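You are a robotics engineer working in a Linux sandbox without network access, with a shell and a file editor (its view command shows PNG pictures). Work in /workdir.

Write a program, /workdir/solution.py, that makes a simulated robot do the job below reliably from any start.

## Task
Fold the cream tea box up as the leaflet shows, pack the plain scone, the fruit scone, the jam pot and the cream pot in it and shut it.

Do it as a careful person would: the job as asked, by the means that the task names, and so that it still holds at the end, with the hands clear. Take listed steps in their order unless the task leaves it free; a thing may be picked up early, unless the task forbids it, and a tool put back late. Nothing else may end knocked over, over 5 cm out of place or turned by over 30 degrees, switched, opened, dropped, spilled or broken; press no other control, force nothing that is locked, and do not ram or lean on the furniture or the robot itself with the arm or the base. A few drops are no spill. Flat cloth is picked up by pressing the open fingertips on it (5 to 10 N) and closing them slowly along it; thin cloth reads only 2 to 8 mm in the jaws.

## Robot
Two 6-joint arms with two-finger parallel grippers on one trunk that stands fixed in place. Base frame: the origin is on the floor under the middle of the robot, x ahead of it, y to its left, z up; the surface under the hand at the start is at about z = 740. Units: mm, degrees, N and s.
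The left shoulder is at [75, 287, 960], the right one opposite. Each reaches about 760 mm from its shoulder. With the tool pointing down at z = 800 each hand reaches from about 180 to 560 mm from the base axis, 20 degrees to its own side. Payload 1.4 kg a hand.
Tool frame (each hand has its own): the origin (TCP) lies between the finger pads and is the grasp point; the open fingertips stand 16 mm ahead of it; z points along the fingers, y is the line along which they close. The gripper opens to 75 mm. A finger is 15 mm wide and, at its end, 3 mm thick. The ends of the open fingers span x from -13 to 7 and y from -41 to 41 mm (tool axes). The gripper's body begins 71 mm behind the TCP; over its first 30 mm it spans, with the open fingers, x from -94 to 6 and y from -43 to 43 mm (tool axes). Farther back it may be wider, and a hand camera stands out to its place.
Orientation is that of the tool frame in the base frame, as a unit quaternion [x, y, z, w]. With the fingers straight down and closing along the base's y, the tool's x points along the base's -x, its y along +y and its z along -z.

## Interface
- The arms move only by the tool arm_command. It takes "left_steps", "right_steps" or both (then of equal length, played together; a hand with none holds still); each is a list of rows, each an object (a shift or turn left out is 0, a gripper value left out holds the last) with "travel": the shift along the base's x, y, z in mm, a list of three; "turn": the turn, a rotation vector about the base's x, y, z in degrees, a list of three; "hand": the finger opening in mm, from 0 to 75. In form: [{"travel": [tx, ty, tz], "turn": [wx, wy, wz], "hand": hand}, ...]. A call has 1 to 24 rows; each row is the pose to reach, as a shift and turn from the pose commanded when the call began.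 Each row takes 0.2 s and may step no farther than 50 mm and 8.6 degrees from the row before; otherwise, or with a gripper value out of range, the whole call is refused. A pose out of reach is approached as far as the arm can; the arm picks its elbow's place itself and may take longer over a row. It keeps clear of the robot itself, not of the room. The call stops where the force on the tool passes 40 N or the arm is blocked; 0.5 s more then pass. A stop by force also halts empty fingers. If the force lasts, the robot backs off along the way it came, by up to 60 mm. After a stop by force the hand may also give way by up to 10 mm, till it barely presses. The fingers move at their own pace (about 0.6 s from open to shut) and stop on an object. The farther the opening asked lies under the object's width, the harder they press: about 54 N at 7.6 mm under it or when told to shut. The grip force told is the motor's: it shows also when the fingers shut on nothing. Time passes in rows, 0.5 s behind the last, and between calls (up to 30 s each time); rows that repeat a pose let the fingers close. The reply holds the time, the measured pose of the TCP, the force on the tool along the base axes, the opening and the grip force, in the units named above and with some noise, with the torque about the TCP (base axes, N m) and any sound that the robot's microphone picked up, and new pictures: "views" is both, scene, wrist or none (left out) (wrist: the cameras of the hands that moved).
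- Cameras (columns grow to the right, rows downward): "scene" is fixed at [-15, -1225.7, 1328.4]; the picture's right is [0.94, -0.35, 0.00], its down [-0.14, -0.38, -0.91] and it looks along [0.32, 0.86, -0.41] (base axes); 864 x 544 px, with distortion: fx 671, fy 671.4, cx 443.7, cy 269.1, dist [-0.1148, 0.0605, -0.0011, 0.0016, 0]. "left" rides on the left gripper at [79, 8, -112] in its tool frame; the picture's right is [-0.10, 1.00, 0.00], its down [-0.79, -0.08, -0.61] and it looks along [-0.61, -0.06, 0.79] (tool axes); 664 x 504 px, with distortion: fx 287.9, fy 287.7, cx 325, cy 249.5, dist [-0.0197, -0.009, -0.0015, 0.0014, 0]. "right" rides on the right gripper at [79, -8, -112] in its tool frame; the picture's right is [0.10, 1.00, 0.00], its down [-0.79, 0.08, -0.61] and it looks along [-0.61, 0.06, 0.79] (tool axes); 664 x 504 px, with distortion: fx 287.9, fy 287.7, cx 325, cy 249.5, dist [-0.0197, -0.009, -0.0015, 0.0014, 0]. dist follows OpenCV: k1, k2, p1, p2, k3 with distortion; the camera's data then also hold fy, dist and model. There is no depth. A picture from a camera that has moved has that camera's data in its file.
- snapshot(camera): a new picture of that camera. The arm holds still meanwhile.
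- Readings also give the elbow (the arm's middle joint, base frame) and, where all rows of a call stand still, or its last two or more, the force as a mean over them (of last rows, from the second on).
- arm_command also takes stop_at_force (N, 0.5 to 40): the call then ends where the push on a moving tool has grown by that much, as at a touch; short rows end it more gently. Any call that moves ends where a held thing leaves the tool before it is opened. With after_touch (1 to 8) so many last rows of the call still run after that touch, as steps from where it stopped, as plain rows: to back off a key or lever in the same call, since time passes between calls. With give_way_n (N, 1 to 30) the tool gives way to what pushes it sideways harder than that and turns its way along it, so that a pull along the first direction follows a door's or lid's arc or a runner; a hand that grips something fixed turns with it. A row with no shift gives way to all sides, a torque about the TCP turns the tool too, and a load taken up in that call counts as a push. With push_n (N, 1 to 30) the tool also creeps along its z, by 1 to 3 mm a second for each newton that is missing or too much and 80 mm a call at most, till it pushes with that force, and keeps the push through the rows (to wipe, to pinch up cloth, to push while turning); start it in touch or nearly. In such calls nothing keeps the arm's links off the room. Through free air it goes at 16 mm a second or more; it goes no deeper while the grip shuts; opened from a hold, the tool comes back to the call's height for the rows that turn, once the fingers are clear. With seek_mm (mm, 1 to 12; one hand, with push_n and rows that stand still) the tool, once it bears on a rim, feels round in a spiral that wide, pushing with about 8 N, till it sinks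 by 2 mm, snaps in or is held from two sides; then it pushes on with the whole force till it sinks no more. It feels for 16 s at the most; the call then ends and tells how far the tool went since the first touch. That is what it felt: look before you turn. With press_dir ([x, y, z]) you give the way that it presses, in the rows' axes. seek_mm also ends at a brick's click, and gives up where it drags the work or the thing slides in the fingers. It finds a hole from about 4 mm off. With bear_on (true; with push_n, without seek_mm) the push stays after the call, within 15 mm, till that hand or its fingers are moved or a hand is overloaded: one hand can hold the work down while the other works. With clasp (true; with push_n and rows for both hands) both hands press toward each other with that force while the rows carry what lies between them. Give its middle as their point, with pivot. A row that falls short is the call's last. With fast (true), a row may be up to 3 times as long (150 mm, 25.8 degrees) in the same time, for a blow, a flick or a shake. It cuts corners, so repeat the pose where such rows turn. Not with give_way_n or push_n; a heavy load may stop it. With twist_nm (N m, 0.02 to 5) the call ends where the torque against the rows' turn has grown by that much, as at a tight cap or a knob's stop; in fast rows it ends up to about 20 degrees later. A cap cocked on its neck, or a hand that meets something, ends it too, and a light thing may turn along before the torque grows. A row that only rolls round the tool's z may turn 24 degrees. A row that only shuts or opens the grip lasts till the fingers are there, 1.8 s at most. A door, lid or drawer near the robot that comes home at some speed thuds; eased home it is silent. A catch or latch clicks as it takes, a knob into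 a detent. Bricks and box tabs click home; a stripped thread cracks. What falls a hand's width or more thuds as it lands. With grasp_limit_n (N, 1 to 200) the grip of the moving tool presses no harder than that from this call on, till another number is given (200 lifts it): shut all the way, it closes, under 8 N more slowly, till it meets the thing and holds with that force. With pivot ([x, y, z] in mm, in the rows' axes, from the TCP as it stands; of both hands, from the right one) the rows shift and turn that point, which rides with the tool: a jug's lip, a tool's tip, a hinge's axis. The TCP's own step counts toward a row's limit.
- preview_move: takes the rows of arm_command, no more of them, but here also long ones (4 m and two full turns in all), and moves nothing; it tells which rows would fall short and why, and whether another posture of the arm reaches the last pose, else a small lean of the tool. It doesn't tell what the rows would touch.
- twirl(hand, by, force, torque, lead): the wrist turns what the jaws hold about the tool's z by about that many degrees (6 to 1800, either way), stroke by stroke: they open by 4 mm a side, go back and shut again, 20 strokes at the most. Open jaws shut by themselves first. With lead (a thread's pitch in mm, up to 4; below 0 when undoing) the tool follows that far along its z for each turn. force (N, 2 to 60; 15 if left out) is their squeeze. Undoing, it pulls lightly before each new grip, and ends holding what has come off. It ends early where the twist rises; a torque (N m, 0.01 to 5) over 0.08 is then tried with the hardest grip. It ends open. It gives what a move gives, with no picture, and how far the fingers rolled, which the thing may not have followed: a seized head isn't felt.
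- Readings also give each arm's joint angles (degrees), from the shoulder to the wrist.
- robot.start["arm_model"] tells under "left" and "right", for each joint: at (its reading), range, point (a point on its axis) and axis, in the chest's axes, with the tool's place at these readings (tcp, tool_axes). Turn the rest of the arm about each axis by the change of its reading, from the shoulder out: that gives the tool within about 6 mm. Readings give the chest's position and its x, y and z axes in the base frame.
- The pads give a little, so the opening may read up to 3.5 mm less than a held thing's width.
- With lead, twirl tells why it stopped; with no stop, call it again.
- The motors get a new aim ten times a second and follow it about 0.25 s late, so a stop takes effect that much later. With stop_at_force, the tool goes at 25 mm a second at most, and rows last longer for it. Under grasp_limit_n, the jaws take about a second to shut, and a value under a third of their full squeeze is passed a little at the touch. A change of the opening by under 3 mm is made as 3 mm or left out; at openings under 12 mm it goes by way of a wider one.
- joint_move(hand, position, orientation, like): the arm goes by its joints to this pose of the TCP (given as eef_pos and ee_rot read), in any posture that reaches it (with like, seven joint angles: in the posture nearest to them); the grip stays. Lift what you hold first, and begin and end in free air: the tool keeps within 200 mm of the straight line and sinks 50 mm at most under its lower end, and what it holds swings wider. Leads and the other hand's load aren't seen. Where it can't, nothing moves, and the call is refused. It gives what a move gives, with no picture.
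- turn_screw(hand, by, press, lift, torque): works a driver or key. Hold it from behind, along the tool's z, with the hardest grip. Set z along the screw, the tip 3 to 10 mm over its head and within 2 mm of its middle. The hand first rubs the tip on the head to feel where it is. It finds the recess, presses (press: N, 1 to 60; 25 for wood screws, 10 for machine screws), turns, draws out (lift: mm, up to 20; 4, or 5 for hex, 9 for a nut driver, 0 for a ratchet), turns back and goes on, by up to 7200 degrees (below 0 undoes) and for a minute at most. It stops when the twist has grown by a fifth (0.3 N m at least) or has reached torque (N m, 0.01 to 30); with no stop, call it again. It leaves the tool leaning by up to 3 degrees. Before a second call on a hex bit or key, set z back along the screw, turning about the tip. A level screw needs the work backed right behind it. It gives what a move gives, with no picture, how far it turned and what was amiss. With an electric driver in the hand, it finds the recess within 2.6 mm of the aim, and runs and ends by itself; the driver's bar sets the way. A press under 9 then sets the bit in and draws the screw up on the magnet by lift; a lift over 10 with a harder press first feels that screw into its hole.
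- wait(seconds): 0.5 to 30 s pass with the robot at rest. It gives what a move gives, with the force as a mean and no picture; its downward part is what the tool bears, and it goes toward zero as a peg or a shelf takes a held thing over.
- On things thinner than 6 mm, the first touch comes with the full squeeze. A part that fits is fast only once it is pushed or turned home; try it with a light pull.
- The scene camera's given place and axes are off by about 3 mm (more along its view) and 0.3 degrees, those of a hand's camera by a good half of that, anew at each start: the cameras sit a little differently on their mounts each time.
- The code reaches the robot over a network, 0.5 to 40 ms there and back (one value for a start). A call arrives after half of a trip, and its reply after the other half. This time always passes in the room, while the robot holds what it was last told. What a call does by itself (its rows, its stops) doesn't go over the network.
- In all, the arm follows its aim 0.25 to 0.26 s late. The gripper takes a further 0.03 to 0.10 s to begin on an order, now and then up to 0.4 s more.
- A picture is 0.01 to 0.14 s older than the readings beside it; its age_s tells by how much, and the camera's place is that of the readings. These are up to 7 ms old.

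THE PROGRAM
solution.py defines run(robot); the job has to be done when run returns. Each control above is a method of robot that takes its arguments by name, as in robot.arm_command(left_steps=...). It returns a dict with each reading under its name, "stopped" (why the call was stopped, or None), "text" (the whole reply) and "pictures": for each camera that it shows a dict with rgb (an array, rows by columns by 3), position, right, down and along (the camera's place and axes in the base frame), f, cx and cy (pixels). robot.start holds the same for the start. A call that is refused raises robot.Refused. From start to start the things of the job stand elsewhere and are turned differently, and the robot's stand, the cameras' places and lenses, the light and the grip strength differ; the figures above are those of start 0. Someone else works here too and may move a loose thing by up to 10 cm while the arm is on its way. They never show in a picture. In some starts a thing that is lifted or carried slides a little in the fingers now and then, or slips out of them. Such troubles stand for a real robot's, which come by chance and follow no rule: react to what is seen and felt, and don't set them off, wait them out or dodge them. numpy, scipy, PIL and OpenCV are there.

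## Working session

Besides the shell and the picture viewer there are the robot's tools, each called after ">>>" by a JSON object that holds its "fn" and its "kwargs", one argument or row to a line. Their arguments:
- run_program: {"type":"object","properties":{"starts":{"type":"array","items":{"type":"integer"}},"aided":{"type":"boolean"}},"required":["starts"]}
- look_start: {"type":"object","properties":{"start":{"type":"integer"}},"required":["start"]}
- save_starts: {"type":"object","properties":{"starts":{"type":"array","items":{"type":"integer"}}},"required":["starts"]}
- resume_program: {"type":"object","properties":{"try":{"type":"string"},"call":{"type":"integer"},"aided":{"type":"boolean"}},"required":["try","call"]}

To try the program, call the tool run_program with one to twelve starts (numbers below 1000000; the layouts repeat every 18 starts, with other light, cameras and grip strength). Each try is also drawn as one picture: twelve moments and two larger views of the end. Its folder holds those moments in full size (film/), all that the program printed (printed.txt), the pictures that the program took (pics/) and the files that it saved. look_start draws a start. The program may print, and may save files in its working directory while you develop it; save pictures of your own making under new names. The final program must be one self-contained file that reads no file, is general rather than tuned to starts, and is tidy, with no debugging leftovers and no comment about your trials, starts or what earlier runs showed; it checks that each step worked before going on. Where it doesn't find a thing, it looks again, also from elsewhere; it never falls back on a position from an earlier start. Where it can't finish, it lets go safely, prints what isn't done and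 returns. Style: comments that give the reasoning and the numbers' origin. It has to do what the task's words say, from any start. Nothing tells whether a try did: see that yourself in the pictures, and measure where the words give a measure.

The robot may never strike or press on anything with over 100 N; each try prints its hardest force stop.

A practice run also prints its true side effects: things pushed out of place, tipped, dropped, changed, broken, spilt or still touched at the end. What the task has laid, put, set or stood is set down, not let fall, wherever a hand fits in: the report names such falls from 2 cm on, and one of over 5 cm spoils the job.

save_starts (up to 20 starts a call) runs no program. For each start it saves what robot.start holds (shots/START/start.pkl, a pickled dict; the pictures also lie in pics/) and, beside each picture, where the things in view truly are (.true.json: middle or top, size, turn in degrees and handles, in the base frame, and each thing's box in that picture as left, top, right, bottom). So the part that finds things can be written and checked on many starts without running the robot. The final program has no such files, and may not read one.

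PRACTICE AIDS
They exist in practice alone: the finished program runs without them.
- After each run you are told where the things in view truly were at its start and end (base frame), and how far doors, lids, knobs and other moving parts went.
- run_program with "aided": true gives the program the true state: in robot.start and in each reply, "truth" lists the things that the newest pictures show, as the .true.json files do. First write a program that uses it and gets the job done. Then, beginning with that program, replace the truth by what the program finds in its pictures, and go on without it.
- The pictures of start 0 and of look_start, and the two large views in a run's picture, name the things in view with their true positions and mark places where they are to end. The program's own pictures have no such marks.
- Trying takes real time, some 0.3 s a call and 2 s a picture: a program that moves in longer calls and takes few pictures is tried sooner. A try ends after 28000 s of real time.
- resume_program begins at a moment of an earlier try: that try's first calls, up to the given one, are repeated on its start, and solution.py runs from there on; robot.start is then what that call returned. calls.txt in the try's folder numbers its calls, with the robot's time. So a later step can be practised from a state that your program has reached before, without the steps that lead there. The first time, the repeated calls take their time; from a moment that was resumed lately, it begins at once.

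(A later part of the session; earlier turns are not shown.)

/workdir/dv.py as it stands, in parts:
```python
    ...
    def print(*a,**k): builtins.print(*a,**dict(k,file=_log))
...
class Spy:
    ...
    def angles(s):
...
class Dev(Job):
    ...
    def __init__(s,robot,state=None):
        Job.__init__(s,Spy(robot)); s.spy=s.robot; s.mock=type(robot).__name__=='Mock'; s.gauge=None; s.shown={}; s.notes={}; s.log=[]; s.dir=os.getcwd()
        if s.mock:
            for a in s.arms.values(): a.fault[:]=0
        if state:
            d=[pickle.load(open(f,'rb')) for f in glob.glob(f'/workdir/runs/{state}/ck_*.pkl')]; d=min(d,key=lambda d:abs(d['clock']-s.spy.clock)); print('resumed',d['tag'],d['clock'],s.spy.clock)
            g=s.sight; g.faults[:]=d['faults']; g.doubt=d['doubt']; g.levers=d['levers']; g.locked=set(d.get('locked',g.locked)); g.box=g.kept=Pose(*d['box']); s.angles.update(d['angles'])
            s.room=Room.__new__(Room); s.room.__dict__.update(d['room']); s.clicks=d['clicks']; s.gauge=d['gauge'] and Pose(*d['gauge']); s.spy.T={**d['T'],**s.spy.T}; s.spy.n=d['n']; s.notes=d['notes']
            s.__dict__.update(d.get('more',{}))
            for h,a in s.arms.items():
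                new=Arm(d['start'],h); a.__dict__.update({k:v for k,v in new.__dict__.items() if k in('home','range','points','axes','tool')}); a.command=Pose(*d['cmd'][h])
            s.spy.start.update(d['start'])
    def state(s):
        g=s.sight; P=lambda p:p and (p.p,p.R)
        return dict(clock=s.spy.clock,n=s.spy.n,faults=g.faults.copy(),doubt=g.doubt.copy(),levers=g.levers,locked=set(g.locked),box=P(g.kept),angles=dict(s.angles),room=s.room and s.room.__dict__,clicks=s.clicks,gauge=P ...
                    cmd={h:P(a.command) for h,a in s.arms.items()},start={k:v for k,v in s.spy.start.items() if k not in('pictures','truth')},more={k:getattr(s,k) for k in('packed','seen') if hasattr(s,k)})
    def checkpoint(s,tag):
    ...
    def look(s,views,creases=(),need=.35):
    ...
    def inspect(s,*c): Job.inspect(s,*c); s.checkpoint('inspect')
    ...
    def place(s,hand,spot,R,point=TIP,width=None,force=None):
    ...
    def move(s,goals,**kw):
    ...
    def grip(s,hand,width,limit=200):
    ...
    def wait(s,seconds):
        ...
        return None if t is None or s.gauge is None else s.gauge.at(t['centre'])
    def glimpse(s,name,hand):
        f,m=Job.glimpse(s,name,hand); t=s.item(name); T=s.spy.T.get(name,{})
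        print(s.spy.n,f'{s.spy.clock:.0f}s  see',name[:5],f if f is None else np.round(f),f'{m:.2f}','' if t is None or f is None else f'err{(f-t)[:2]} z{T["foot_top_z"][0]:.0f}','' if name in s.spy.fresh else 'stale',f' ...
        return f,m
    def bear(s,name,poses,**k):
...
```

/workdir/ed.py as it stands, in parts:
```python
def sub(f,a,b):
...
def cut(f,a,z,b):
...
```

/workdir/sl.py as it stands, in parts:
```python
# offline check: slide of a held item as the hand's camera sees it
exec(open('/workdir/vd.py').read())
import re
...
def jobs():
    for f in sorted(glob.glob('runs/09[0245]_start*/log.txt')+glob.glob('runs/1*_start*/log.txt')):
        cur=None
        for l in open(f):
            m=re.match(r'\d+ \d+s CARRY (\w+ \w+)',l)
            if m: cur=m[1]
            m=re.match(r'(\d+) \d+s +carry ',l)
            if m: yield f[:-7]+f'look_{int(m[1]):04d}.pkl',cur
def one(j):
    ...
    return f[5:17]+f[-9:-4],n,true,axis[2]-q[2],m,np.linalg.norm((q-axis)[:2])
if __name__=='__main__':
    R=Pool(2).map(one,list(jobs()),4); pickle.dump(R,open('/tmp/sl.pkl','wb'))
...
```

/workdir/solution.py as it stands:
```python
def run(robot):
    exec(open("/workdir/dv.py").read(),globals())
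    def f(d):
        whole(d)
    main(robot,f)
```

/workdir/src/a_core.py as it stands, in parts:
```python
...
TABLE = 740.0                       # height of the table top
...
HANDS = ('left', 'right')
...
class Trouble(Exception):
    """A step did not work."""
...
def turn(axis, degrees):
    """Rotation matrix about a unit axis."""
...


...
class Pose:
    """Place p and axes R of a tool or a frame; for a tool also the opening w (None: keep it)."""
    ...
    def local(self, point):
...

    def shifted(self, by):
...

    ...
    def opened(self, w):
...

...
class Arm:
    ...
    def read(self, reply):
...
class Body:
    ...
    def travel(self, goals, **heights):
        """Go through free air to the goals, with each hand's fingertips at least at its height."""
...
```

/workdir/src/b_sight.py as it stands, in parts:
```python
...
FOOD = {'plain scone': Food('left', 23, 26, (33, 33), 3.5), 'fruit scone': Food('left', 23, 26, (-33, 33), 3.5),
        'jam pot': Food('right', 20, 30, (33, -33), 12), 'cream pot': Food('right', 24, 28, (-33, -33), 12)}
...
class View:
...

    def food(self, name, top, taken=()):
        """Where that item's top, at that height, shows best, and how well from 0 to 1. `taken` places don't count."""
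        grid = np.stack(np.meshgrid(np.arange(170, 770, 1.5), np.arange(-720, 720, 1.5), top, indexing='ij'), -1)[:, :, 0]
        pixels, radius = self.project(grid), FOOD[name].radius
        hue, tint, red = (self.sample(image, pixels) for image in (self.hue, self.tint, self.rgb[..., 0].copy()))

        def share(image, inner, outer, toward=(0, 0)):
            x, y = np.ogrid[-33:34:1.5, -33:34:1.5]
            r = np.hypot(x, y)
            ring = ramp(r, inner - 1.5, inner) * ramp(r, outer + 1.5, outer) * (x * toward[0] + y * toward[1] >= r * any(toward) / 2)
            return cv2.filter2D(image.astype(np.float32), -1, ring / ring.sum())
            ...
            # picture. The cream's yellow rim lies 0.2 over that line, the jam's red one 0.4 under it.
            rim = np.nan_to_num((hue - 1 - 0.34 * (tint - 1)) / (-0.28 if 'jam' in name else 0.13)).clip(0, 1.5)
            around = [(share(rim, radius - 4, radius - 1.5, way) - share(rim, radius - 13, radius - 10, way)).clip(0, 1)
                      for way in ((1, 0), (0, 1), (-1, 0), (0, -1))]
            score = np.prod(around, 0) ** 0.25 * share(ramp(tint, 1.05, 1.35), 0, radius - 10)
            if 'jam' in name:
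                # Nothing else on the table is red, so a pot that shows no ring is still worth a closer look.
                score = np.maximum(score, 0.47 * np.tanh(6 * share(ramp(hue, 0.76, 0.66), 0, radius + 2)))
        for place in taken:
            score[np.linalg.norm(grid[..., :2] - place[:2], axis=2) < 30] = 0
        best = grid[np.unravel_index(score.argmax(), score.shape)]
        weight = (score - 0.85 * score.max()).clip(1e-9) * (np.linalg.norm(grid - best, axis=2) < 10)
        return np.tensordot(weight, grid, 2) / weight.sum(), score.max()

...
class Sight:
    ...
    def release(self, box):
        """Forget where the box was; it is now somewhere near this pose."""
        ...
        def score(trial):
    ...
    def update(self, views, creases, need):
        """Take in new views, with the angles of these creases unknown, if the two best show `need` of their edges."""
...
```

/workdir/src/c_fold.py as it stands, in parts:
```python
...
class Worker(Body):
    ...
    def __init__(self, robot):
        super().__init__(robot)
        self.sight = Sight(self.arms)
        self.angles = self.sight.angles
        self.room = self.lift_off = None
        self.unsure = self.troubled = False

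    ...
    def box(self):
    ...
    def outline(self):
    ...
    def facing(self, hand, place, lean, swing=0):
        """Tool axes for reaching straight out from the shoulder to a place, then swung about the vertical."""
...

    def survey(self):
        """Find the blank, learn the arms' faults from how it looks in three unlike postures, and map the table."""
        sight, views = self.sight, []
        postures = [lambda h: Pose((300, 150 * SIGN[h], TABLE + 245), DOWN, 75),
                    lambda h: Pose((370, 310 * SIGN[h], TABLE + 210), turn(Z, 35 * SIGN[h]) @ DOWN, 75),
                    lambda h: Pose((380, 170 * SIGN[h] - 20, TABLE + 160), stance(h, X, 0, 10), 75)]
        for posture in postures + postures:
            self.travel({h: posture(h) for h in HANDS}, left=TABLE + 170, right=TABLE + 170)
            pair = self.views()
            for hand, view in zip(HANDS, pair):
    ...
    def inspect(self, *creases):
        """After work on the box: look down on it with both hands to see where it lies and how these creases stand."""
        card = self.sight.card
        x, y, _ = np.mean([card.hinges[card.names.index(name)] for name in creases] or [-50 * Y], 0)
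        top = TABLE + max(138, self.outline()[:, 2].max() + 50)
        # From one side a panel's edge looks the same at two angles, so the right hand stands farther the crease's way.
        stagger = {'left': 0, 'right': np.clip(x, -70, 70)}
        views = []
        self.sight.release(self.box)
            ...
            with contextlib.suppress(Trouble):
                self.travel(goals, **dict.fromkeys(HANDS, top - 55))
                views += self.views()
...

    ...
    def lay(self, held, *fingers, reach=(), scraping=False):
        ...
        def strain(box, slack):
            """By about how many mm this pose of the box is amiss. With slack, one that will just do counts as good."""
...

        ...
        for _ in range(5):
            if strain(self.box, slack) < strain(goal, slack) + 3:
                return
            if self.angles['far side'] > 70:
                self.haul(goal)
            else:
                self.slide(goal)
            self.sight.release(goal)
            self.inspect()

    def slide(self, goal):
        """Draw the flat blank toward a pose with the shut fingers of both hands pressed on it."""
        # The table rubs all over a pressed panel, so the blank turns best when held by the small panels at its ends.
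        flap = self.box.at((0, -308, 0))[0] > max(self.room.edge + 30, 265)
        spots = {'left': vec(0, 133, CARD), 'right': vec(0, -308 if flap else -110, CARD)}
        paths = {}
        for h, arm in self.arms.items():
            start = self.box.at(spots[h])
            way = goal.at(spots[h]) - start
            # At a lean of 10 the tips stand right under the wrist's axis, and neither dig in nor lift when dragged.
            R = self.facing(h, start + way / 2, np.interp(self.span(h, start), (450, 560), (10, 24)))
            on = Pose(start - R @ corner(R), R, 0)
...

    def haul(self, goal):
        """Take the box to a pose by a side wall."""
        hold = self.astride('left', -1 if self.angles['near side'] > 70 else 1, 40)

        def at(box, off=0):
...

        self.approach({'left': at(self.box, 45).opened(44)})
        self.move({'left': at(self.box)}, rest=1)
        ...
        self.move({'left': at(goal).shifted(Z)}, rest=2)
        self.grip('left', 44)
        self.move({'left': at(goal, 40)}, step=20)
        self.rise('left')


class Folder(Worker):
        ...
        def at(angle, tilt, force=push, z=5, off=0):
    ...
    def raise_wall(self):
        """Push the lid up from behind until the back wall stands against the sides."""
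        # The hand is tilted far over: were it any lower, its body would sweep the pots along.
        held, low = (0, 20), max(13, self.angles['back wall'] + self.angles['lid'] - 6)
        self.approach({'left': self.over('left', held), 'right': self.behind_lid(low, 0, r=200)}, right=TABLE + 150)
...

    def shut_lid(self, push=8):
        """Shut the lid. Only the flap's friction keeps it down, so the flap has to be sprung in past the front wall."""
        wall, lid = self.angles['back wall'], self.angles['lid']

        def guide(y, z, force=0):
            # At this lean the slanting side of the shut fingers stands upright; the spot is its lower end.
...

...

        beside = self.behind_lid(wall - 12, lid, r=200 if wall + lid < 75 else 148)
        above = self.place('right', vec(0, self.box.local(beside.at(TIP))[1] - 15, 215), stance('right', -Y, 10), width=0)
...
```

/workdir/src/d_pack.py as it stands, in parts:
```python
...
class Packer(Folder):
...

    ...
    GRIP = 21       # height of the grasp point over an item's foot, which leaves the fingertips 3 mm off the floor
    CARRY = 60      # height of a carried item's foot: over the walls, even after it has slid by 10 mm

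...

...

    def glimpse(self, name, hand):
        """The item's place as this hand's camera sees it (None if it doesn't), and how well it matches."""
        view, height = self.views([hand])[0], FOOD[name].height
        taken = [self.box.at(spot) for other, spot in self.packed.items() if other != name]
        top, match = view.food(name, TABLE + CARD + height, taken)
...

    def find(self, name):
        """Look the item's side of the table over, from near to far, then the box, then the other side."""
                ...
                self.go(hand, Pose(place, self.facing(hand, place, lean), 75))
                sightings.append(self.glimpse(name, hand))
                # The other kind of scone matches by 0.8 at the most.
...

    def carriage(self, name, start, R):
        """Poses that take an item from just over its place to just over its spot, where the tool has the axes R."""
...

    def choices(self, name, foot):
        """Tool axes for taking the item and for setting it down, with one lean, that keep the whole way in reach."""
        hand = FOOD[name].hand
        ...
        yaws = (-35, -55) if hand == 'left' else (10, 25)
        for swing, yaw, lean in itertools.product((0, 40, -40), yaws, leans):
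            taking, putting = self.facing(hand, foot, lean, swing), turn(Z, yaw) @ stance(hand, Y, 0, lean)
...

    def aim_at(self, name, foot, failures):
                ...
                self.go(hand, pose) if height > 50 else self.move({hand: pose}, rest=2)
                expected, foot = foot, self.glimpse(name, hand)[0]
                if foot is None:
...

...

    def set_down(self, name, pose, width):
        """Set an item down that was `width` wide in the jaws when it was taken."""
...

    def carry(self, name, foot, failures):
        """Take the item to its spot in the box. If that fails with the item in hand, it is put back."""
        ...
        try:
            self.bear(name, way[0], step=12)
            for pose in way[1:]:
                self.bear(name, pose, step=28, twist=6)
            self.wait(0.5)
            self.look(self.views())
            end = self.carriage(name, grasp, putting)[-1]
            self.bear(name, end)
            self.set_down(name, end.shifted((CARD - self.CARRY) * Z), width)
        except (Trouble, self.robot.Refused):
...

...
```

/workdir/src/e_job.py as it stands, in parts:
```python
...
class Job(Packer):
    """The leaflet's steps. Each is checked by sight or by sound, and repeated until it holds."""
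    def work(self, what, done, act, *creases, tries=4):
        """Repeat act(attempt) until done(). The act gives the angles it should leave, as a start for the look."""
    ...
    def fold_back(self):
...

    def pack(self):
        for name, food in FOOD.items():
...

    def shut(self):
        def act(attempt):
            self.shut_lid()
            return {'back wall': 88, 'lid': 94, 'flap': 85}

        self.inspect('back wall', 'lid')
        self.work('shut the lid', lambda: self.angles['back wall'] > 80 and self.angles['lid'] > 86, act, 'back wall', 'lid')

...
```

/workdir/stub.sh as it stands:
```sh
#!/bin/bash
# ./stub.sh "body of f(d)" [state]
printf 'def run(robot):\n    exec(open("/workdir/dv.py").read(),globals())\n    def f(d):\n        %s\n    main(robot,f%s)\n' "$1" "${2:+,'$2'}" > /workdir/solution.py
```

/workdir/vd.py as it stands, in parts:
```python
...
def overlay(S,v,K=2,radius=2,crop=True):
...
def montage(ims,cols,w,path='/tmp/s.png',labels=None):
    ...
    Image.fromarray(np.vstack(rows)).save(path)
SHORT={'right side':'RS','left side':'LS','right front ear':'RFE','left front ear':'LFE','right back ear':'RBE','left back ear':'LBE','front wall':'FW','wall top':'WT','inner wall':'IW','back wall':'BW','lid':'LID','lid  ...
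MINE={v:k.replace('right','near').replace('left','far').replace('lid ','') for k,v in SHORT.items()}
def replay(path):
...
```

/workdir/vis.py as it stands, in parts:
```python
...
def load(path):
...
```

```bash
cd /workdir && grep -l "not where it was" runs/*/log.txt | tr '\n' ' '; echo; grep -c "has gone\|stay put" runs/09*/log.txt runs/10*/log.txt | grep -v ":0"; cat tray.py; python3 tray.py 102_start212 102_start200 2>&1 | cut -c1-400; python3 - <<'E'
import glob,pickle,numpy as np
# first and second true places of the box and of the food in each run
for r in sorted(glob.glob('/workdir/runs/09[0245]_start*')+glob.glob('/workdir/runs/102_start*')):
    fs=sorted(glob.glob(r+'/ck_*.pkl')); 
    if not fs: continue
    Ts=[pickle.load(open(f,'rb')) for f in fs]
    out=[]
    for n in ('plain scone','fruit scone','jam pot','cream pot','scone tray','preserves tray','box leaflet'):
        P=[(d['n'],np.array(d['T'][n]['centre'])) for d in Ts[:-2] if n in d['T']]
        for (a,p),(b,q) in zip(P,P[1:]):
            if 8<np.linalg.norm(p-q)<130: out.append(f'{n}@{b}:{np.round(q-p)[:2]}')
    if out: print(r.split('/')[-1],*out)
E
```

```text
runs/102_start213/log.txt:2
runs/102_start215/log.txt:3
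# when did loose things move? python3 tray.py 090_start147 ...
import sys,glob,pickle,numpy as np
for r in sys.argv[1:]:
    last={}; out=[]
    for f in sorted(glob.glob(f'/workdir/runs/{r}/look_*.pkl')):
        d=pickle.load(open(f,'rb'))
        for n,t in d['T'].items():
            if n.startswith('cream tea box') or 'centre' not in t: continue
            c=np.array(t['centre'])
            if n in last and np.linalg.norm(c-last[n][0])>3: out.append(f"{last[n][1]}-{d['n']} {n} {last[n][0][:2].astype(int)}+{(c-last[n][0]).astype(int)}")
            if n not in last or np.linalg.norm(c-last[n][0])>3: last[n]=(c,d['n'])
    print(r,' | '.join(out))
102_start212 4-23 jam pot [ 491 -340]+[ 5 -2  0] | 4-23 cream pot [ 411 -299]+[6 2 0] | 4-54 preserves tray [ 451 -320]+[6 1 0] | 23-61 jam pot [ 496 -342]+[ 8 -1  0] | 23-61 cream pot [ 417 -297]+[13  4  0] | 54-61 preserves tray [ 457 -319]+[10  1  0] | 61-278 jam pot [ 504 -343]+[ 1 -3  0] | 61-278 cream pot [ 430 -293]+[ 0 -4  0] | 61-282 preserves tray [ 467 -318]+[ 1 -4  0] | 278-294 cream p
102_start200 4-115 jam pot [ 561 -283]+[ -2 -14   0] | 4-115 cream pot [ 556 -373]+[  3 -13   0] | 4-307 preserves tray [ 558 -328]+[  1 -14   0] | 4-460 plain scone [541 491]+[-118 -430   54] | 460-466 plain scone [423  61]+[ -1   2 -56] | 4-482 fruit scone [619 447]+[-264 -383   51] | 482-488 fruit scone [355  64]+[  0   2 -53] | 115-509 jam pot [ 559 -297]+[-142  297   55] | 509-515 jam pot [41
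090_start147 jam pot@334:[0. 9.] jam pot@369:[ 3. 22.] cream pot@334:[0. 9.] cream pot@369:[ 0. 52.]
090_start149 plain scone@522:[-2. 13.] plain scone@543:[ 1. 14.] fruit scone@522:[-2. 15.] fruit scone@543:[ 1. 16.] jam pot@522:[-3. 13.] jam pot@543:[ 0. 15.] cream pot@522:[-3. 15.] cream pot@543:[-1. 15.]
090_start154 jam pot@392:[ 2. 19.] cream pot@392:[ 4. 47.]
090_start158 jam pot@386:[ 4. 22.] cream pot@49:[9. 2.] cream pot@386:[ 7. 52.]
092_start146 jam pot@126:[ -1. -11.] cream pot@126:[  2. -11.] preserves tray@318:[  1. -12.]
092_start147 jam pot@389:[-1. 10.] cream pot@389:[-1. 10.] preserves tray@389:[-1. 11.]
092_start153 jam pot@207:[  5. -54.] cream pot@207:[ 14. -35.] preserves tray@290:[ 10. -45.]
092_start161 jam pot@206:[ -5. -55.] cream pot@206:[ -6. -53.] preserves tray@331:[ -6. -58.]
092_start164 jam pot@126:[ -1. -10.] cream pot@126:[  3. -10.] preserves tray@317:[  1. -11.]
094_start161 jam pot@378:[ 0. 10.] cream pot@378:[ 0. 10.] preserves tray@378:[ 0. 10.]
094_start176 cream pot@361:[-1.  9.] preserves tray@361:[-2.  8.]
095_start182 jam pot@114:[ -1. -11.] cream pot@114:[  4. -11.] preserves tray@307:[  1. -12.]
102_start200 jam pot@115:[ -2. -14.] cream pot@115:[  3. -13.] preserves tray@307:[  1. -14.]
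102_start212 jam pot@61:[ 8. -1.] cream pot@61:[13.  4.] preserves tray@61:[16.  2.]
102_start213 plain scone@772:[25. 94.] fruit scone@772:[20. 96.] preserves tray@798:[2. 9.]
102_start215 jam pot@418:[ 0. 10.] cream pot@418:[ 0. 10.] preserves tray@418:[ 0. 10.]
```

```bash
cd /workdir && cat > fc.py <<'E'
# offline check: are all four items seen in the views just before the lid is shut?
exec(open('/workdir/vd.py').read())
import re
from multiprocessing import Pool
def jobs():
    for f in sorted(glob.glob('runs/09[45]_start*/log.txt')+glob.glob('runs/1*_start*/log.txt')):
        for l in open(f):
            m=re.match(r'(\d+) \d+s SHUT_LID',l)
            if m: yield f[:-7]+f'look_{int(m[1]):04d}.pkl'; break
def one(f):
    d,S,V=replay(f); S.update(V,('back wall','lid'),.4); out=[]
    for n,food in FOOD.items():
        taken=[S.box.at((*o.spot,0)) for k,o in FOOD.items() if k!=n]
        r=[v.food(n,TABLE+CARD+food.height,taken) for v in V]
        out.append([(m,np.linalg.norm(S.box.local(p)[:2]-food.spot)) for p,m in r])
    return f[5:17],np.array(out)
if __name__=='__main__':
    R=Pool(2).map(one,list(jobs()),2)
    A=np.array([r[1] for r in R]); print(A.shape)
    for i,n in enumerate(FOOD):
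        best=A[np.arange(len(A)),i,A[:,i,:,0].argmax(1)]
        print(n,'left',np.percentile(A[:,i,0,0],[0,10,50]),'right',np.percentile(A[:,i,1,0],[0,10,50]),'best',np.sort(best[:,0])[:3],'off',np.sort(best[:,1])[-4:])
E
python3 fc.py
```

```text
(34, 4, 2, 2)
plain scone left [0.79 0.89 0.94] right [0.39 0.78 0.92] best [0.79 0.79 0.89] off [ 4.27  5.5   7.49 84.4 ]
fruit scone left [0.75 0.92 0.95] right [0.71 0.76 0.88] best [0.76 0.92 0.94] off [3.38 3.71 3.95 4.69]
jam pot left [0.75 0.82 0.86] right [0.61 0.76 0.82] best [0.8  0.81 0.83] off [5.21 5.56 8.03 9.04]
cream pot left [0.82 0.92 0.98] right [0.62 0.81 0.92] best [0.82 0.92 0.92] off [7.32 7.74 7.97 8.75]
```

```bash
cd /workdir && cat ed.py && rm -rf src_102 && cp -r src src_102 && python3 - <<'E'
exec(open('/workdir/ed.py').read())
sub('b','''    def food(self, name, top, taken=()):
        """Where that item's top, at that height, shows best, and how well from 0 to 1. `taken` places don't count."""
''','''    def food(self, name, top, taken=(), near=None):
        """Where that item's top, at that height, shows best, and how well from 0 to 1. Places that are `taken`
        don't count, nor those far from `near`."""
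''')
sub('b','''        for place in taken:
            score[np.linalg.norm(grid[..., :2] - place[:2], axis=2) < 30] = 0
''','''        for place in taken:
            score[np.linalg.norm(grid[..., :2] - place[:2], axis=2) < 30] = 0
        if near is not None:
            score[np.linalg.norm(grid - near, axis=2) > 45] = 0
''')
sub('c','''        self.room = self.lift_off = None
''','''        self.room = self.lift_off = self.berth = None
''')
sub('c','''    def survey(self):
''','''    def view(self, hand):
        return self.views([hand])[0]

    def survey(self):
''')
sub('c','''        top = TABLE + max(138, self.outline()[:, 2].max() + 50)
''','''        highest = TABLE + self.outline()[:, 2].max()
        top = max(TABLE + 138, highest + 50)
''')
sub('c','''self.travel(goals, **dict.fromkeys(HANDS, top - 55))''','''self.travel(goals, **dict.fromkeys(HANDS, max(TABLE + 83, highest + 15)))''')
sub('c','''            if strain(self.box, slack) < strain(goal, slack) + 3:
                return
            if self.angles['far side'] > 70:
                self.haul(goal)
            else:
                self.slide(goal)
            self.sight.release(goal)
            self.inspect()
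''','''            if strain(self.box, slack) < strain(goal, slack) + 3:
                break
            if self.angles['far side'] > 70:
                self.haul(goal, 44)
            else:
                self.slide(goal)
            self.sight.release(goal)
            self.inspect()
        self.berth = self.box

    def lid_is_open(self):
        return self.angles['back wall'] + self.angles['lid'] < 75

    def moor(self):
        """Haul the open box back to where it last had room, if it has been moved since."""
        if self.lid_is_open() and (np.linalg.norm(self.box.p - self.berth.p) > 25 or abs(self.box.yaw - self.berth.yaw) > 8):
            self.haul(self.berth, 30)       # jaws any wider would meet the food
            self.sight.release(self.berth)
            self.inspect()
''')
sub('c','''    def haul(self, goal):
        """Take the box to a pose by a side wall."""''','''    def haul(self, goal, width):
        """Take the box to a pose by a side wall, which the jaws straddle at that width."""''')
sub('c','''at(self.box, 45).opened(44)})''','''at(self.box, 45).opened(width)})''')
sub('c','''        self.grip('left', 44)
        self.move({'left': at(goal, 40)}, step=20)''','''        self.grip('left', width)
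        self.move({'left': at(goal, 40)}, step=20)''')
sub('c','''        # The hand is tilted far over: were it any lower, its body would sweep the pots along.
''','''        self.moor()
        # The hand is tilted far over: were it any lower, its body would sweep the pots along.
''')
sub('c','''        wall, lid = self.angles['back wall'], self.angles['lid']

        def guide''','''        self.moor()
        wall, lid = self.angles['back wall'], self.angles['lid']

        def guide''')
sub('c','''r=200 if wall + lid < 75 else 148)''','''r=200 if self.lid_is_open() else 148)''')

sub('d','''    def glimpse(self, name, hand):
        """The item's place as this hand's camera sees it (None if it doesn't), and how well it matches."""
        view, height = self.views([hand])[0], FOOD[name].height
''','''    def glimpse(self, name, view):
        """The item's place in a view (None if it doesn't show), and how well it matches."""
        height = FOOD[name].height
''')
sub('d','''sightings.append(self.glimpse(name, hand))''','''sightings.append(self.glimpse(name, self.view(hand)))''')
sub('d','''expected, foot = foot, self.glimpse(name, hand)[0]''','''expected, foot = foot, self.glimpse(name, self.view(hand))[0]''')
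sub('d','''    def choices(self, name, foot):
''','''    def cramped(self, foot, R):
        """Whether open fingers with these axes would come down on a wall or on something that is packed."""
        tips = self.box.local([foot + k * 40 * R[:, 1] for k in (-1, 1)])[:, :2]
        return any(abs(np.abs(tip).max() - 84) < 11 or
                   any(np.linalg.norm(tip - spot[:2]) < 32 for spot in self.packed.values()) for tip in tips)

    def choices(self, name, foot):
''')
sub('d','''        for swing, yaw, lean in itertools.product((0, 40, -40), yaws, leans):''','''        swings = sorted((0, 40, -40, 80, -80), key=lambda swing: self.cramped(foot, self.facing(hand, foot, 0, swing)))
        for swing, yaw, lean in itertools.product(swings, yaws, leans):''')
cut('d','    def set_down(self, name, pose, width):','    def carry(','''    def slid(self, name, view, width):
        """How far the item has slid down in the jaws, which took it at that width, by where its top shows."""
        arm, eye = self.arms[FOOD[name].hand], view.camera.p
        top = arm.pose.p + (FOOD[name].height - self.GRIP) * Z
        seen, match = view.food(name, top[2], near=top)
        # It slides straight down, so its top lies where the line of sight passes under the grasp point.
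        ray = seen - eye
        shift = eye + ray * ((top - eye)[:2] @ ray[:2]) / (ray[:2] @ ray[:2]) - top
        if match > (0.3 if 'scone' in name else 0.5) and np.linalg.norm(shift[:2]) < 8 and -25 < shift[2] < 8:
            return max(0, 1 - shift[2])
        # A scone narrows toward its top, and the jaws follow.
        return 12 if arm.width < width - 1.5 else 0

    def set_down(self, name, pose, width):
        """Set an item down with the tool at a pose, or as much higher as the item has slid."""
        hand = FOOD[name].hand
        self.bear(name, pose.shifted(30 * Z), step=14, rest=1)
        pose = pose.shifted(self.slid(name, self.view(hand), width) * Z)
        self.move({hand: pose.shifted(2 * Z)}, step=5, rest=2)
        self.grip(hand, width + 12)
        self.move({hand: [pose.shifted(35 * Z), pose.shifted(65 * Z).opened(75)]}, step=15, rest=2)

''')
sub('d','''            self.bear(name, way[0], step=12)
            for pose in way[1:]:
                self.bear(name, pose, step=28, twist=6)
            self.wait(0.5)
            self.look(self.views())
            end = self.carriage(name, grasp, putting)[-1]
            self.bear(name, end)
''','''            self.bear(name, way[0], step=12, rest=1)
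            drop = self.slid(name, self.view(hand), width)
            if drop > 14 and failures < 2:
                raise Trouble(f'the {name} has slid to the fingertips')
            self.bear(name, [pose.shifted(drop * Z) for pose in way[:2]], step=28, twist=6)
            for pose in way[2:]:
                self.bear(name, pose.shifted(drop * Z), step=28, twist=6)
            self.wait(0.5)
            views = self.views()
            self.look(views)
            end, drop = self.carriage(name, grasp, putting)[-1], self.slid(name, views[HANDS.index(hand)], width)
            self.bear(name, [way[-1].shifted(drop * Z), end.shifted(drop * Z)])
''')
sub('d','''    CARRY = 60      # height of a carried item's foot: over the walls, even after it has slid by 10 mm''','''    CARRY = 62      # height of a carried item's foot, 16 mm over the walls''')

cut('e','    def pack(self):','    def shut(self):','''    def in_place(self, name, foot, within):
        return foot is not None and np.linalg.norm(self.box.local(foot)[:2] - FOOD[name].spot) < within

    def stow(self, name):
        foot, failures = None, 0
        for _ in range(6):
            try:
                if foot is None:
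                    self.fold_back()
                    self.moor()
                    foot = self.find(name)
                if self.in_place(name, foot, 12):
                    self.packed[name] = self.box.local(foot)
                    return
                self.carry(name, foot, failures)
                views = self.views()
                self.look(views)
                foot = self.glimpse(name, views[HANDS.index(FOOD[name].hand)])[0]
            except (Trouble, self.robot.Refused) as trouble:
                print(f'pack the {name}: {trouble}')
                foot, failures = None, failures + 1
                self.inspect('back wall', 'lid')
        raise Trouble(f'could not pack the {name}')

    def pack(self):
        def done():
            # All four are looked at once more; within 18 mm of its spot an item is clear of the wings and the flap.
            if self.packed and self.lid_is_open():
                view = self.view('left')
                self.packed = {name: spot for name, spot in self.packed.items()
                               if self.in_place(name, self.glimpse(name, view)[0], 18)}
            return len(self.packed) == len(FOOD)

        def act(attempt):
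            for name in FOOD:
                if name not in self.packed:
                    self.stow(name)

        self.work('pack the food', done, act, 'back wall', 'lid', tries=2)

''')
sub('e','''            self.shut_lid()
            return {'back wall': 88, 'lid': 94, 'flap': 85}

        self.inspect('back wall', 'lid')
''','''            self.fold_back()
            self.shut_lid()
            return {'back wall': 88, 'lid': 94, 'flap': 85}

''')
s=open('dv.py').read()
s=s.replace("def glimpse(s,name,hand):\n        f,m=Job.glimpse(s,name,hand)","def slid(s,name,view,width):\n        r=Job.slid(s,name,view,width); a=s.arms[FOOD[name].hand]; t=s.spy.T.get(name); t=a.pose.p[2]-21-t['foot_top_z'][0] if t else 99\n        if r>5 or abs(r-t)>4: print(s.spy.n,'   slid',round(r),'true',round(t),'w',a.width,width)\n        return r\n    def glimpse(s,name,hand):\n        f,m=Job.glimpse(s,name,hand)")
s=s.replace("more={k:getattr(s,k) for k in('packed','seen') if hasattr(s,k)})","more={k:getattr(s,k) for k in('packed','seen') if hasattr(s,k)},berth=P(s.berth))")
s=s.replace("s.__dict__.update(d.get('more',{}))","s.__dict__.update(d.get('more',{})); s.berth=Pose(*(d.get('berth') or d['box']))")
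open('dv.py','w').write(s)
E
python3 -c "exec(open('/workdir/vd.py').read())"; python3 lg.py 102_start215 140 245 | cut -c1-1500; python3 lg.py 102_start213 140 245 | cut -c1-1500; ./stub.sh "whole(d,'pack')" 102_start215
```

```text
def sub(f,a,b):
    f={'a':'src/a_core.py','b':'src/b_sight.py','c':'src/c_fold.py','d':'src/d_pack.py','e':'src/e_job.py'}.get(f,f); f='/workdir/'+f
    s=open(f).read(); assert s.count(a)==1,(f,s.count(a),a); open(f,'w').write(s.replace(a,b))
def cut(f,a,z,b):
    "replace from a up to (not including) z"
    f={'a':'src/a_core.py','b':'src/b_sight.py','c':'src/c_fold.py','d':'src/d_pack.py','e':'src/e_job.py'}.get(f,f); f='/workdir/'+f
    s=open(f).read(); assert s.count(a)==1,(f,s.count(a),a); i=s.index(a); j=s.index(z,i+1) if z else len(s); open(f,'w').write(s[:i]+b+s[j:])
153 i [93 88] (395,91) -0.0 LS=89/88? | 153 ROLL 12 2 | ! 164 ['stopped in row 7 (left hand): the held thing left the tool | 197 i [88 85] (394,92) -0.3 RFE=83/90 LFE=76/90 FW=90/90 WT=54/75 IW=55/104 | 197 ROLL 90 109 | 201 a [90 57] (395,93) -0.3 RFE=83/90 LFE=76/90 WT=57/75 IW=56/104 | ! 228 ['heard: click, click'] | 237 i [86 88] (394,92) -0.3 RFE=83/90 LFE=74/90 WT=82/80 IW=100/99 | 237 SEAT | 241 a [86 88] (394,92) -0.3 RFE=85/90 LFE=83/90 WT=84/80
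153 i [90 83] (387,59) 1.4 LS=88/87? | 153 ROLL 12 2 | ! 164 ['stopped in row 7 (left hand): the held thing left the tool | 197 i [89 82] (386,61) 1.2 RFE=85/90 LFE=78/90 FW=91/90 WT=56/74 IW=55/104 | 197 ROLL 91 111 | 201 a [91 63] (387,61) 1.2 RFE=85/90 LFE=84/90 WT=57/74 IW=56/104 | ! 228 ['heard: click, click'] | 237 i [89 84] (387,61) 1.2 LFE=85/90 WT=81/80 IW=99/99 | 237 SEAT | 241 a [82 84] (387,60) 1.1 LFE=85/90
```

>>> {"fn": "resume_program", "kwargs": {
  "try": "102_start215",
  "call": 453,
  "aided": true
}}

```text
start 215: the program ran to its end; ended at 984 s after 140 calls; force stops 0; side effects: none; picture: runs/103_start215/film.png
truly, at the start (base frame, mm): cream tea box middle [371.0, 101.0, 741.0], turned -174.0 degrees; plain scone middle [483.0, 448.0, 760.0], turned 44.0 degrees; cream tea box inside top [371.0, 99.0, 743.0], turned -174.0 degrees; fruit scone middle [419.0, 386.0, 760.0], turned 84.0 degrees; jam pot middle [398.0, -328.0, 760.0], turned 144.0 degrees; cream pot middle [344.0, -401.0, 759.0], turned 144.0 degrees; cream tea box right back ear middle [276.0, -19.0, 741.0], turned to 0.0 degrees (shut 90.0, open 0.0); cream tea box right lid wing middle [296.0, -127.0, 741.0], turned to 0.0 degrees (shut 90.0, open 0.0); cream tea box lid middle [392.0, -115.0, 741.0], turned to 0.0 degrees (shut 90.0, open 0.0); cream tea box back wall middle [381.0, -10.0, 741.0], turned to -0.0 degrees (shut 90.0, open 0.0); cream tea box right side middle [266.0, 90.0, 741.0], turned to 0.0 degrees (shut 90.0, open 0.0); cream tea box lid flap middle [401.0, -215.0, 741.0], turned to 0.0 degrees (shut 90.0, open 0.0); scone tray middle [451.0, 417.0, 745.0], turned 134.0 degrees; cream tea box left lid wing middle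 [487.0, -108.0, 741.0], turned to 0.0 degrees (shut 90.0, open 0.0); cream tea box left back ear middle [486.0, 1.0, 741.0], turned to 0.0 degrees (shut 90.0, open 0.0); cream tea box inner wall middle [355.0, 260.0, 741.0], turned to 0.0 degrees (shut 90.0, open 0.0)
truly, at the end (base frame, mm): cream tea box inside top [382.0, 88.0, 743.0], turned -179.0 degrees; cream tea box wall top middle [381.0, 176.0, 785.0], turned to 88.4 degrees (shut 90.0, open 0.0); cream tea box right side middle [298.0, 89.0, 763.0], turned to 89.6 degrees (shut 90.0, open 0.0); cream tea box right lid wing middle [302.0, 84.0, 765.0], turned to 90.2 degrees (shut 90.0, open 0.0); cream tea box lid middle [382.0, 83.0, 781.0], turned to 95.0 degrees (shut 90.0, open 0.0); cream tea box inner wall middle [381.0, 172.0, 764.0], turned to 90.6 degrees (shut 90.0, open 0.0); cream tea box front wall middle [381.0, 179.0, 763.0], turned to 89.3 degrees (shut 90.0, open 0.0); cream tea box lid flap middle [381.0, 167.0, 761.0], turned to 84.5 degrees (shut 90.0, open 0.0); cream tea box right back ear middle [323.0, 3.0, 763.0], turned to 89.3 degrees (shut 90.0, open 0.0); cream tea box back wall middle [383.0, 0.0, 763.0], turned to 87.2 degrees (shut 90.0, open 0.0); cream tea box left side middle [466.0, 90.0, 763.0], turned to 90.4 degrees (shut 90.0, open 0.0); preserves tray middle [369.0, -360.0, 745.0], turned 144.0 degrees; box leaflet middle [642.0, 36.0, 873.0], turned -92.0 degrees; scone tray middle [451.0, 417.0, 745.0], turned 134.0 degrees
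truly, parts that move: cream tea box right back ear turns from 90 (shut) to 0 (open) degrees: 0 at the start, -35 to 149.1 on the way, 89.3 at the end; cream tea box right lid wing turns from 90 (shut) to 0 (open) degrees: 0 at the start, -0.1 to 157.1 on the way, 90.2 at the end; cream tea box lid turns from 90 (shut) to 0 (open) degrees: 0 at the start, -8.3 to 95.1 on the way, 95 at the end; cream tea box back wall turns from 90 (shut) to 0 (open) degrees: -0 at the start, -26.7 to 90.8 on the way, 87.2 at the end; cream tea box right side turns from 90 (shut) to 0 (open) degrees: 0 at the start, 0 to 148.2 on the way, 89.6 at the end; cream tea box lid flap turns from 90 (shut) to 0 (open) degrees: 0 at the start, 0 to 124.2 on the way, 84.5 at the end; cream tea box left lid wing turns from 90 (shut) to 0 (open) degrees: 0 at the start, 0 to 150.6 on the way, 89.5 at the end; cream tea box left back ear turns from 90 (shut) to 0 (open) degrees: 0 at the start, -31.3 to 159.4 on the way, 89.4 at the end
done
```

```bash
cd /workdir && grep -v preview_move runs/103_start215/log.txt | cut -c1-170; ls runs/103_start215 | head -5; cat runs/103_start215/printed.txt | tail -3
```

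```text
resumed inspect 785.3 785.3
458 790s  see plain [475. 448. 745.] 0.96 err[-8.4 -1.4] z745  
458 790s CARRY plain scone 0
462 793s  see plain [476. 451. 745.] 0.98 err[-7.3  0.9] z745  
464 794s  see plain [477. 451. 745.] 0.98 err[-6.8  0.7] z745  
472 806s    carry  [59 84] box[381.8  87.8] 0.0 err[-0.9 -0.3] 0.2 RS=90/89 LS=90/90 RFE=90/90 LFE=90/90 RBE=89/88 LBE=95/94 FW=89/89 WT=88/88 IW=91/90 BW=46/43 LID=3/6? 
480 814s    stow  [62 84] box[381.6  87.9] 0.1 err[-1.1 -0.2] 0.2
480 814s  see plain [416. 121. 743.] 0.98 err[-1.2  0.4] z743  
483 817s  see fruit [412. 386. 745.] 0.97 err[-7.7 -1.9] z745  
483 817s CARRY fruit scone 0
487 819s  see fruit [414. 386. 745.] 0.98 err[-5.2 -2.4] z745  
489 821s  see fruit [414. 386. 745.] 0.96 err[-5.2 -2.3] z745  
497 831s    carry  [84 81] box[381.7  88. ] 0.1 err[-1.  -0.1] 0.3
505 839s    stow  [82 82] box[381.7  88. ] 0.1 err[-1.1 -0.1] 0.3 LID=6/6?
505 839s  see fruit [348. 122. 743.] 0.94 err[-1.8 -0.8] z743  
510 844s  see jam p [ 391. -321.  745.] 0.90 err[-4.2 -0.6] z745  
510 844s CARRY jam pot 0
514 846s  see jam p [ 391. -321.  745.] 0.85 err[-4.1 -0.1] z745  
516 848s  see jam p [ 390. -321.  745.] 0.85 err[-4.2  0.4] z745  
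527 864s    carry  [85 73] box[381.6  87.9] 0.1 err[-1.1 -0.2] 0.2 LW=87/90
535 872s    stow  [86 80] box[381.3  88.1] 0.1 err[-1.4  0. ] 0.2
535 872s  see jam p [418.  55. 743.] 0.86 err[-0.  -0.3] z743  
538 877s  see cream [ 339. -394.  745.] 0.94 err[-2.2 -0.1] z745  
538 877s CARRY cream pot 0
542 879s  see cream [ 339. -394.  745.] 0.96 err[-2.5  0.3] z745  
544 881s  see cream [ 340. -393.  745.] 0.95 err[-1.8  1.2] z745  
555 897s    carry  [80 86] box[381.6  88.2] 0.1 err[-1.1  0.1] 0.2 LW=92/90?
563 905s    stow  [82 89] box[381.7  88.3] 0.1 err[-1.   0.2] 0.2
563 905s  see cream [350.  54. 743.] 0.97 err[-0.8  0.3] z743  
567 908s    inspect  [86 89] box[382.4  87.3] -0.1 err[-0.3 -0.8] 0.1 LID=3/6 LW=99/90
568 908s  see plain [415. 121. 743.] 0.96 err[-2.1 -0.2] z743  
568 908s  see fruit [348. 122. 743.] 0.96 err[-2.2 -0.9] z743  
568 908s  see jam p [418.  55. 743.] 0.87 err[-0.1 -0.5] z743  
568 908s  see cream [350.  55. 743.] 0.95 err[-0.5  0.4] z743  
568 908s SHUT_LID
572 917s    approach  [88 84] box[382.5  87.7] 0.0 err[-0.2 -0.4] 0.2 LW=91/90?
      held BW=87 LID=95 FL=84 F [-1.7 -1.   0.9] [ 0.9  0.1 17.7]
588 960s    inspect FAILED [19 18] box[382.5  87.7] 0.0 err[ 0.8 -4.4] -0.4 LBE=93/89? BW=88/87 LID=94/95 FL=85/84
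592 969s    inspect  [52 35 61 74] box[384.3  91.2] 0.6 err[ 2.6 -0.9] 0.2 LID=90/95
END box[384.3  91.2] 0.6 err[ 2.6 -0.9] 0.2 RS=90/90 LS=90/90? RFE=90/90 LFE=90/90? RBE=88/89 LBE=93/89? FW=89/89 WT=88/88 IW=91/91 BW=86/87 LID=90/95 FL=85/84 RW=91/90 L
calls.txt
ck_0567.pkl
ck_0592.pkl
film
film.png
done
```

```bash
cd /workdir && for r in runs/095_start*/ runs/102_start*/; do echo -n "${r:5:12} "; sed -n '/SHUT_LID/,$p' $r/log.txt | grep " inspect" | sed -E 's/.*inspect +//; s/box.*err[^]]*\] [-0-9.]+//; s/ (RS|LS|RFE|LFE|RBE|LBE|FW|WT|IW|FL|RW|LW)=[^ ]*//g' | head -3 | tr '\n' '|'; echo; done; ./stub.sh "d.wait(4.3); d.stow('plain scone')" 102_start215
```

```text
095_start182 FAILED [66 67]  BW=88/87 LID=94/95|[60 44 71 75]  LID=89/95|
095_start183 FAILED [13 22]  BW=88/86~ LID=94/95|[76 70 73 80] |
095_start184 [86 84]  BW=87/87 LID=93/95|
095_start185 FAILED [64 48]  BW=88/87 LID=94/95|[54 52 68 78]  LID=90/95|
095_start186 FAILED [25  2]  BW=88/87 LID=94/95|[51 28 60 71]  LID=91/95|
095_start187 FAILED [19 53]  BW=88/87~ LID=94/95|[74 71 72 79] |
095_start188 [86 81]  BW=87/87 LID=92/95|
095_start189 FAILED [ 5 33]  BW=88/87 LID=94/95|[53 39 68 78]  LID=90/95|
095_start191 FAILED [28 29]  BW=88/87 LID=94/95|[80 74 75 80] |
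095_start192 FAILED [19 21]  BW=88/87 LID=94/95|[73 56 71 76] |
095_start195 FAILED [47 30]  BW=88/87~ LID=94/95|[73 59 70 80] |
095_start196 FAILED [12 26]  BW=88/87 LID=94/95|[62 46 70 79]  LID=89/95|
102_start198 FAILED [30 28]  BW=88/87 LID=94/95|[65 73 72 80] |
102_start199 FAILED [41 17]  BW=88/87 LID=94/95|[51 37 63 75]  LID=90/95|
102_start200 FAILED [45 26]  BW=88/87 LID=94/95|[62 62 74 78]  LID=91/95|
102_start202 FAILED [23 57]  BW=88/87~ LID=94/95|[77 64 73 81] |
102_start203 FAILED [28 28]  BW=88/87 LID=94/95|[51 40 60 75]  LID=90/95|
102_start205 FAILED [35 61]  BW=88/87 LID=94/95|[73 70 72 76] |
102_start208 FAILED [27 26]  BW=88/87 LID=94/95|[67 71 73 80] |
102_start209 FAILED [27 24]  BW=88/87 LID=94/95|[67 47 70 78]  LID=90/95|
102_start211 FAILED [25  4]  BW=88/87 LID=94/95|[62 60 74 81] |
102_start212 FAILED [17 56]  BW=88/87~ LID=94/95|[73 66 71 80] |
102_start213 [91 83]  LID=-1/3|[91 81]  LID=-2/3|[91 80]  LID=-1/3|
102_start215 
```

>>> {"fn": "resume_program", "kwargs": {
  "try": "102_start215",
  "call": 453,
  "aided": true
}}

```text
start 215: the program ran to its end; ended at 842 s after 48 calls; force stops 0; side effects: none; picture: runs/104_start215/film.png
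truly, at the start (base frame, mm): cream tea box middle [371.0, 101.0, 741.0], turned -174.0 degrees; plain scone middle [483.0, 448.0, 760.0], turned 44.0 degrees; cream tea box inside top [371.0, 99.0, 743.0], turned -174.0 degrees; fruit scone middle [419.0, 386.0, 760.0], turned 84.0 degrees; jam pot middle [398.0, -328.0, 760.0], turned 144.0 degrees; cream pot middle [344.0, -401.0, 759.0], turned 144.0 degrees; cream tea box right back ear middle [276.0, -19.0, 741.0], turned to 0.0 degrees (shut 90.0, open 0.0); cream tea box right lid wing middle [296.0, -127.0, 741.0], turned to 0.0 degrees (shut 90.0, open 0.0); cream tea box lid middle [392.0, -115.0, 741.0], turned to 0.0 degrees (shut 90.0, open 0.0); cream tea box back wall middle [381.0, -10.0, 741.0], turned to -0.0 degrees (shut 90.0, open 0.0); cream tea box right side middle [266.0, 90.0, 741.0], turned to 0.0 degrees (shut 90.0, open 0.0); cream tea box lid flap middle [401.0, -215.0, 741.0], turned to 0.0 degrees (shut 90.0, open 0.0); scone tray middle [451.0, 417.0, 745.0], turned 134.0 degrees; cream tea box left lid wing middle [487.0, -108.0, 741.0], turned to 0.0 degrees (shut 90.0, open 0.0); cream tea box left back ear middle [486.0, 1.0, 741.0], turned to 0.0 degrees (shut 90.0, open 0.0); cream tea box inner wall middle [355.0, 260.0, 741.0], turned to 0.0 degrees (shut 90.0, open 0.0)
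truly, at the end (base frame, mm): cream tea box middle [383.0, 86.0, 741.0], turned -180.0 degrees; plain scone middle [417.0, 119.0, 758.0], turned -9.0 degrees; cream tea box inside top [383.0, 85.0, 743.0], turned -180.0 degrees; fruit scone middle [419.0, 386.0, 760.0], turned 84.0 degrees; jam pot middle [396.0, -323.0, 760.0], turned 144.0 degrees; cream pot middle [343.0, -396.0, 759.0], turned 144.0 degrees; cream tea box wall top middle [383.0, 172.0, 785.0], turned to 88.5 degrees (shut 90.0, open 0.0); cream tea box inner wall middle [383.0, 169.0, 764.0], turned to 90.5 degrees (shut 90.0, open 0.0); cream tea box left side middle [467.0, 87.0, 763.0], turned to 90.4 degrees (shut 90.0, open 0.0); cream tea box front wall middle [383.0, 176.0, 763.0], turned to 89.3 degrees (shut 90.0, open 0.0); cream tea box left back ear middle [442.0, 3.0, 763.0], turned to 94.4 degrees (shut 90.0, open 0.0); cream tea box right side middle [298.0, 86.0, 763.0], turned to 89.1 degrees (shut 90.0, open 0.0); cream tea box back wall middle [383.0, -18.0, 756.0], turned to 43.1 degrees (shut 90.0, open 0.0); cream tea box right back ear middle [323.0, 0.0, 763.0], turned to 88.3 degrees (shut 90.0, open 0.0); cream tea box lid flap middle [383.0, -139.0, 914.0], turned to 58.7 degrees (shut 90.0, open 0.0); cream tea box left lid wing middle [463.0, -78.0, 848.0], turned to 89.5 degrees (shut 90.0, open 0.0)
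truly, parts that move: cream tea box right back ear turns from 90 (shut) to 0 (open) degrees: 0 at the start, 0 to 88.3 on the way, 88.3 at the end; cream tea box right lid wing turns from 90 (shut) to 0 (open) degrees: 0 at the start, 0 to 90.2 on the way, 90.2 at the end; cream tea box lid turns from 90 (shut) to 0 (open) degrees: 0 at the start, 0 to 6 on the way, 6 at the end; cream tea box back wall turns from 90 (shut) to 0 (open) degrees: -0 at the start, -0 to 43.1 on the way, 43.1 at the end; cream tea box right side turns from 90 (shut) to 0 (open) degrees: 0 at the start, 0 to 89.1 on the way, 89.1 at the end; cream tea box lid flap turns from 90 (shut) to 0 (open) degrees: 0 at the start, 0 to 58.7 on the way, 58.7 at the end; cream tea box left lid wing turns from 90 (shut) to 0 (open) degrees: 0 at the start, 0 to 89.5 on the way, 89.5 at the end; cream tea box left back ear turns from 90 (shut) to 0 (open) degrees: 0 at the start, 0 to 94.4 on the way, 94.4 at the end
done
```

```bash
cd /workdir && grep -v preview_move runs/104_start215/log.txt | cut -c1-130; cat > /tmp/o.py <<'E'
exec(open('/workdir/vd.py').read())
import re
ims=[]
for run in ('102_start211','102_start199'):
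    L=[l for l in open(f'runs/{run}/log.txt') if ' inspect' in l][-2:]
    for l in L:
        d,S,V=replay(f'runs/{run}/look_{int(l.split()[0]):04d}.pkl'); S.angles.update({'back wall':87.2,'lid':95,'flap':84.5})
        t=Pose(*d['gauge']); b=d['T']['cream tea box inside']; yaw=b['yaw']%360-180; p=t.at((b['centre'][0],b['centre'][1],740)); 
        S.box=S.kept=Pose(p+turn(Z,yaw)@vec(0,1.7,0),t.R@turn(Z,yaw)); print(S.fit(V,(3,2,2),learn=False))
        ims+=[overlay(S,v) for v in V]
montage(ims,4,320)
E
python3 /tmp/o.py
```

```text
resumed inspect 785.3 785.3
      held F [0.2 0.2 0.4] [-0.1 -0.6 -0.1]
459 795s  see plain [476. 448. 745.] 0.96 err[-7.6 -2.3] z745  
459 795s CARRY plain scone 0
463 798s  see plain [476. 451. 745.] 0.98 err[-7.4  0.8] z745  
465 799s  see plain [476. 450. 745.] 0.98 err[-7.5  0.5] z745  
   ! 468 arm_command ['stopped in row 5 (left hand): the held thing left the tool; the commanded pose is now the measured one']
468    bear z 71 w 31.7 [  6.   0. -51.] tilt 0 
pack the plain scone: stopped in row 5 (left hand): the held thing left the tool; the commanded pose is now the measured one
473 810s    inspect  [87 89] box[382.4  87.4] -0.2 err[-0.4 -0.7] -0.0 RS=90/89 LS=90/90? RFE=90/90? LFE=90/90? RBE=89/88 LBE=95/9
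478 819s  see plain [474. 449. 745.] 0.97 err[-7.8 -2.4] z745  
478 819s CARRY plain scone 1
483 821s  see plain [476. 453. 745.] 0.99 err[-6.2  0.7] z745  
485 823s  see plain [475. 452. 745.] 0.99 err[-6.2  0.6] z745  
493 834s    carry  [58 85] box[382.   88.2] 0.0 err[-0.8  0.1] 0.2 LID=3/9~
501 842s    stow  [67 82] box[381.9  88.1] 0.1 err[-0.8  0. ] 0.2 LID=3/9~
501 842s  see plain [415. 121. 743.] 0.98 err[-1.4  0.2] z743  Traceback (most recent call last):
  File "/tmp/o.py", line 8, in <module>
    t=Pose(*d['gauge']); b=d['T']['cream tea box inside']; yaw=b['yaw']%360-180; p=t.at((b['centre'][0],b['centre'][1],740));
                                                                                         ~^^^^^^^^^^
KeyError: 'centre'
```

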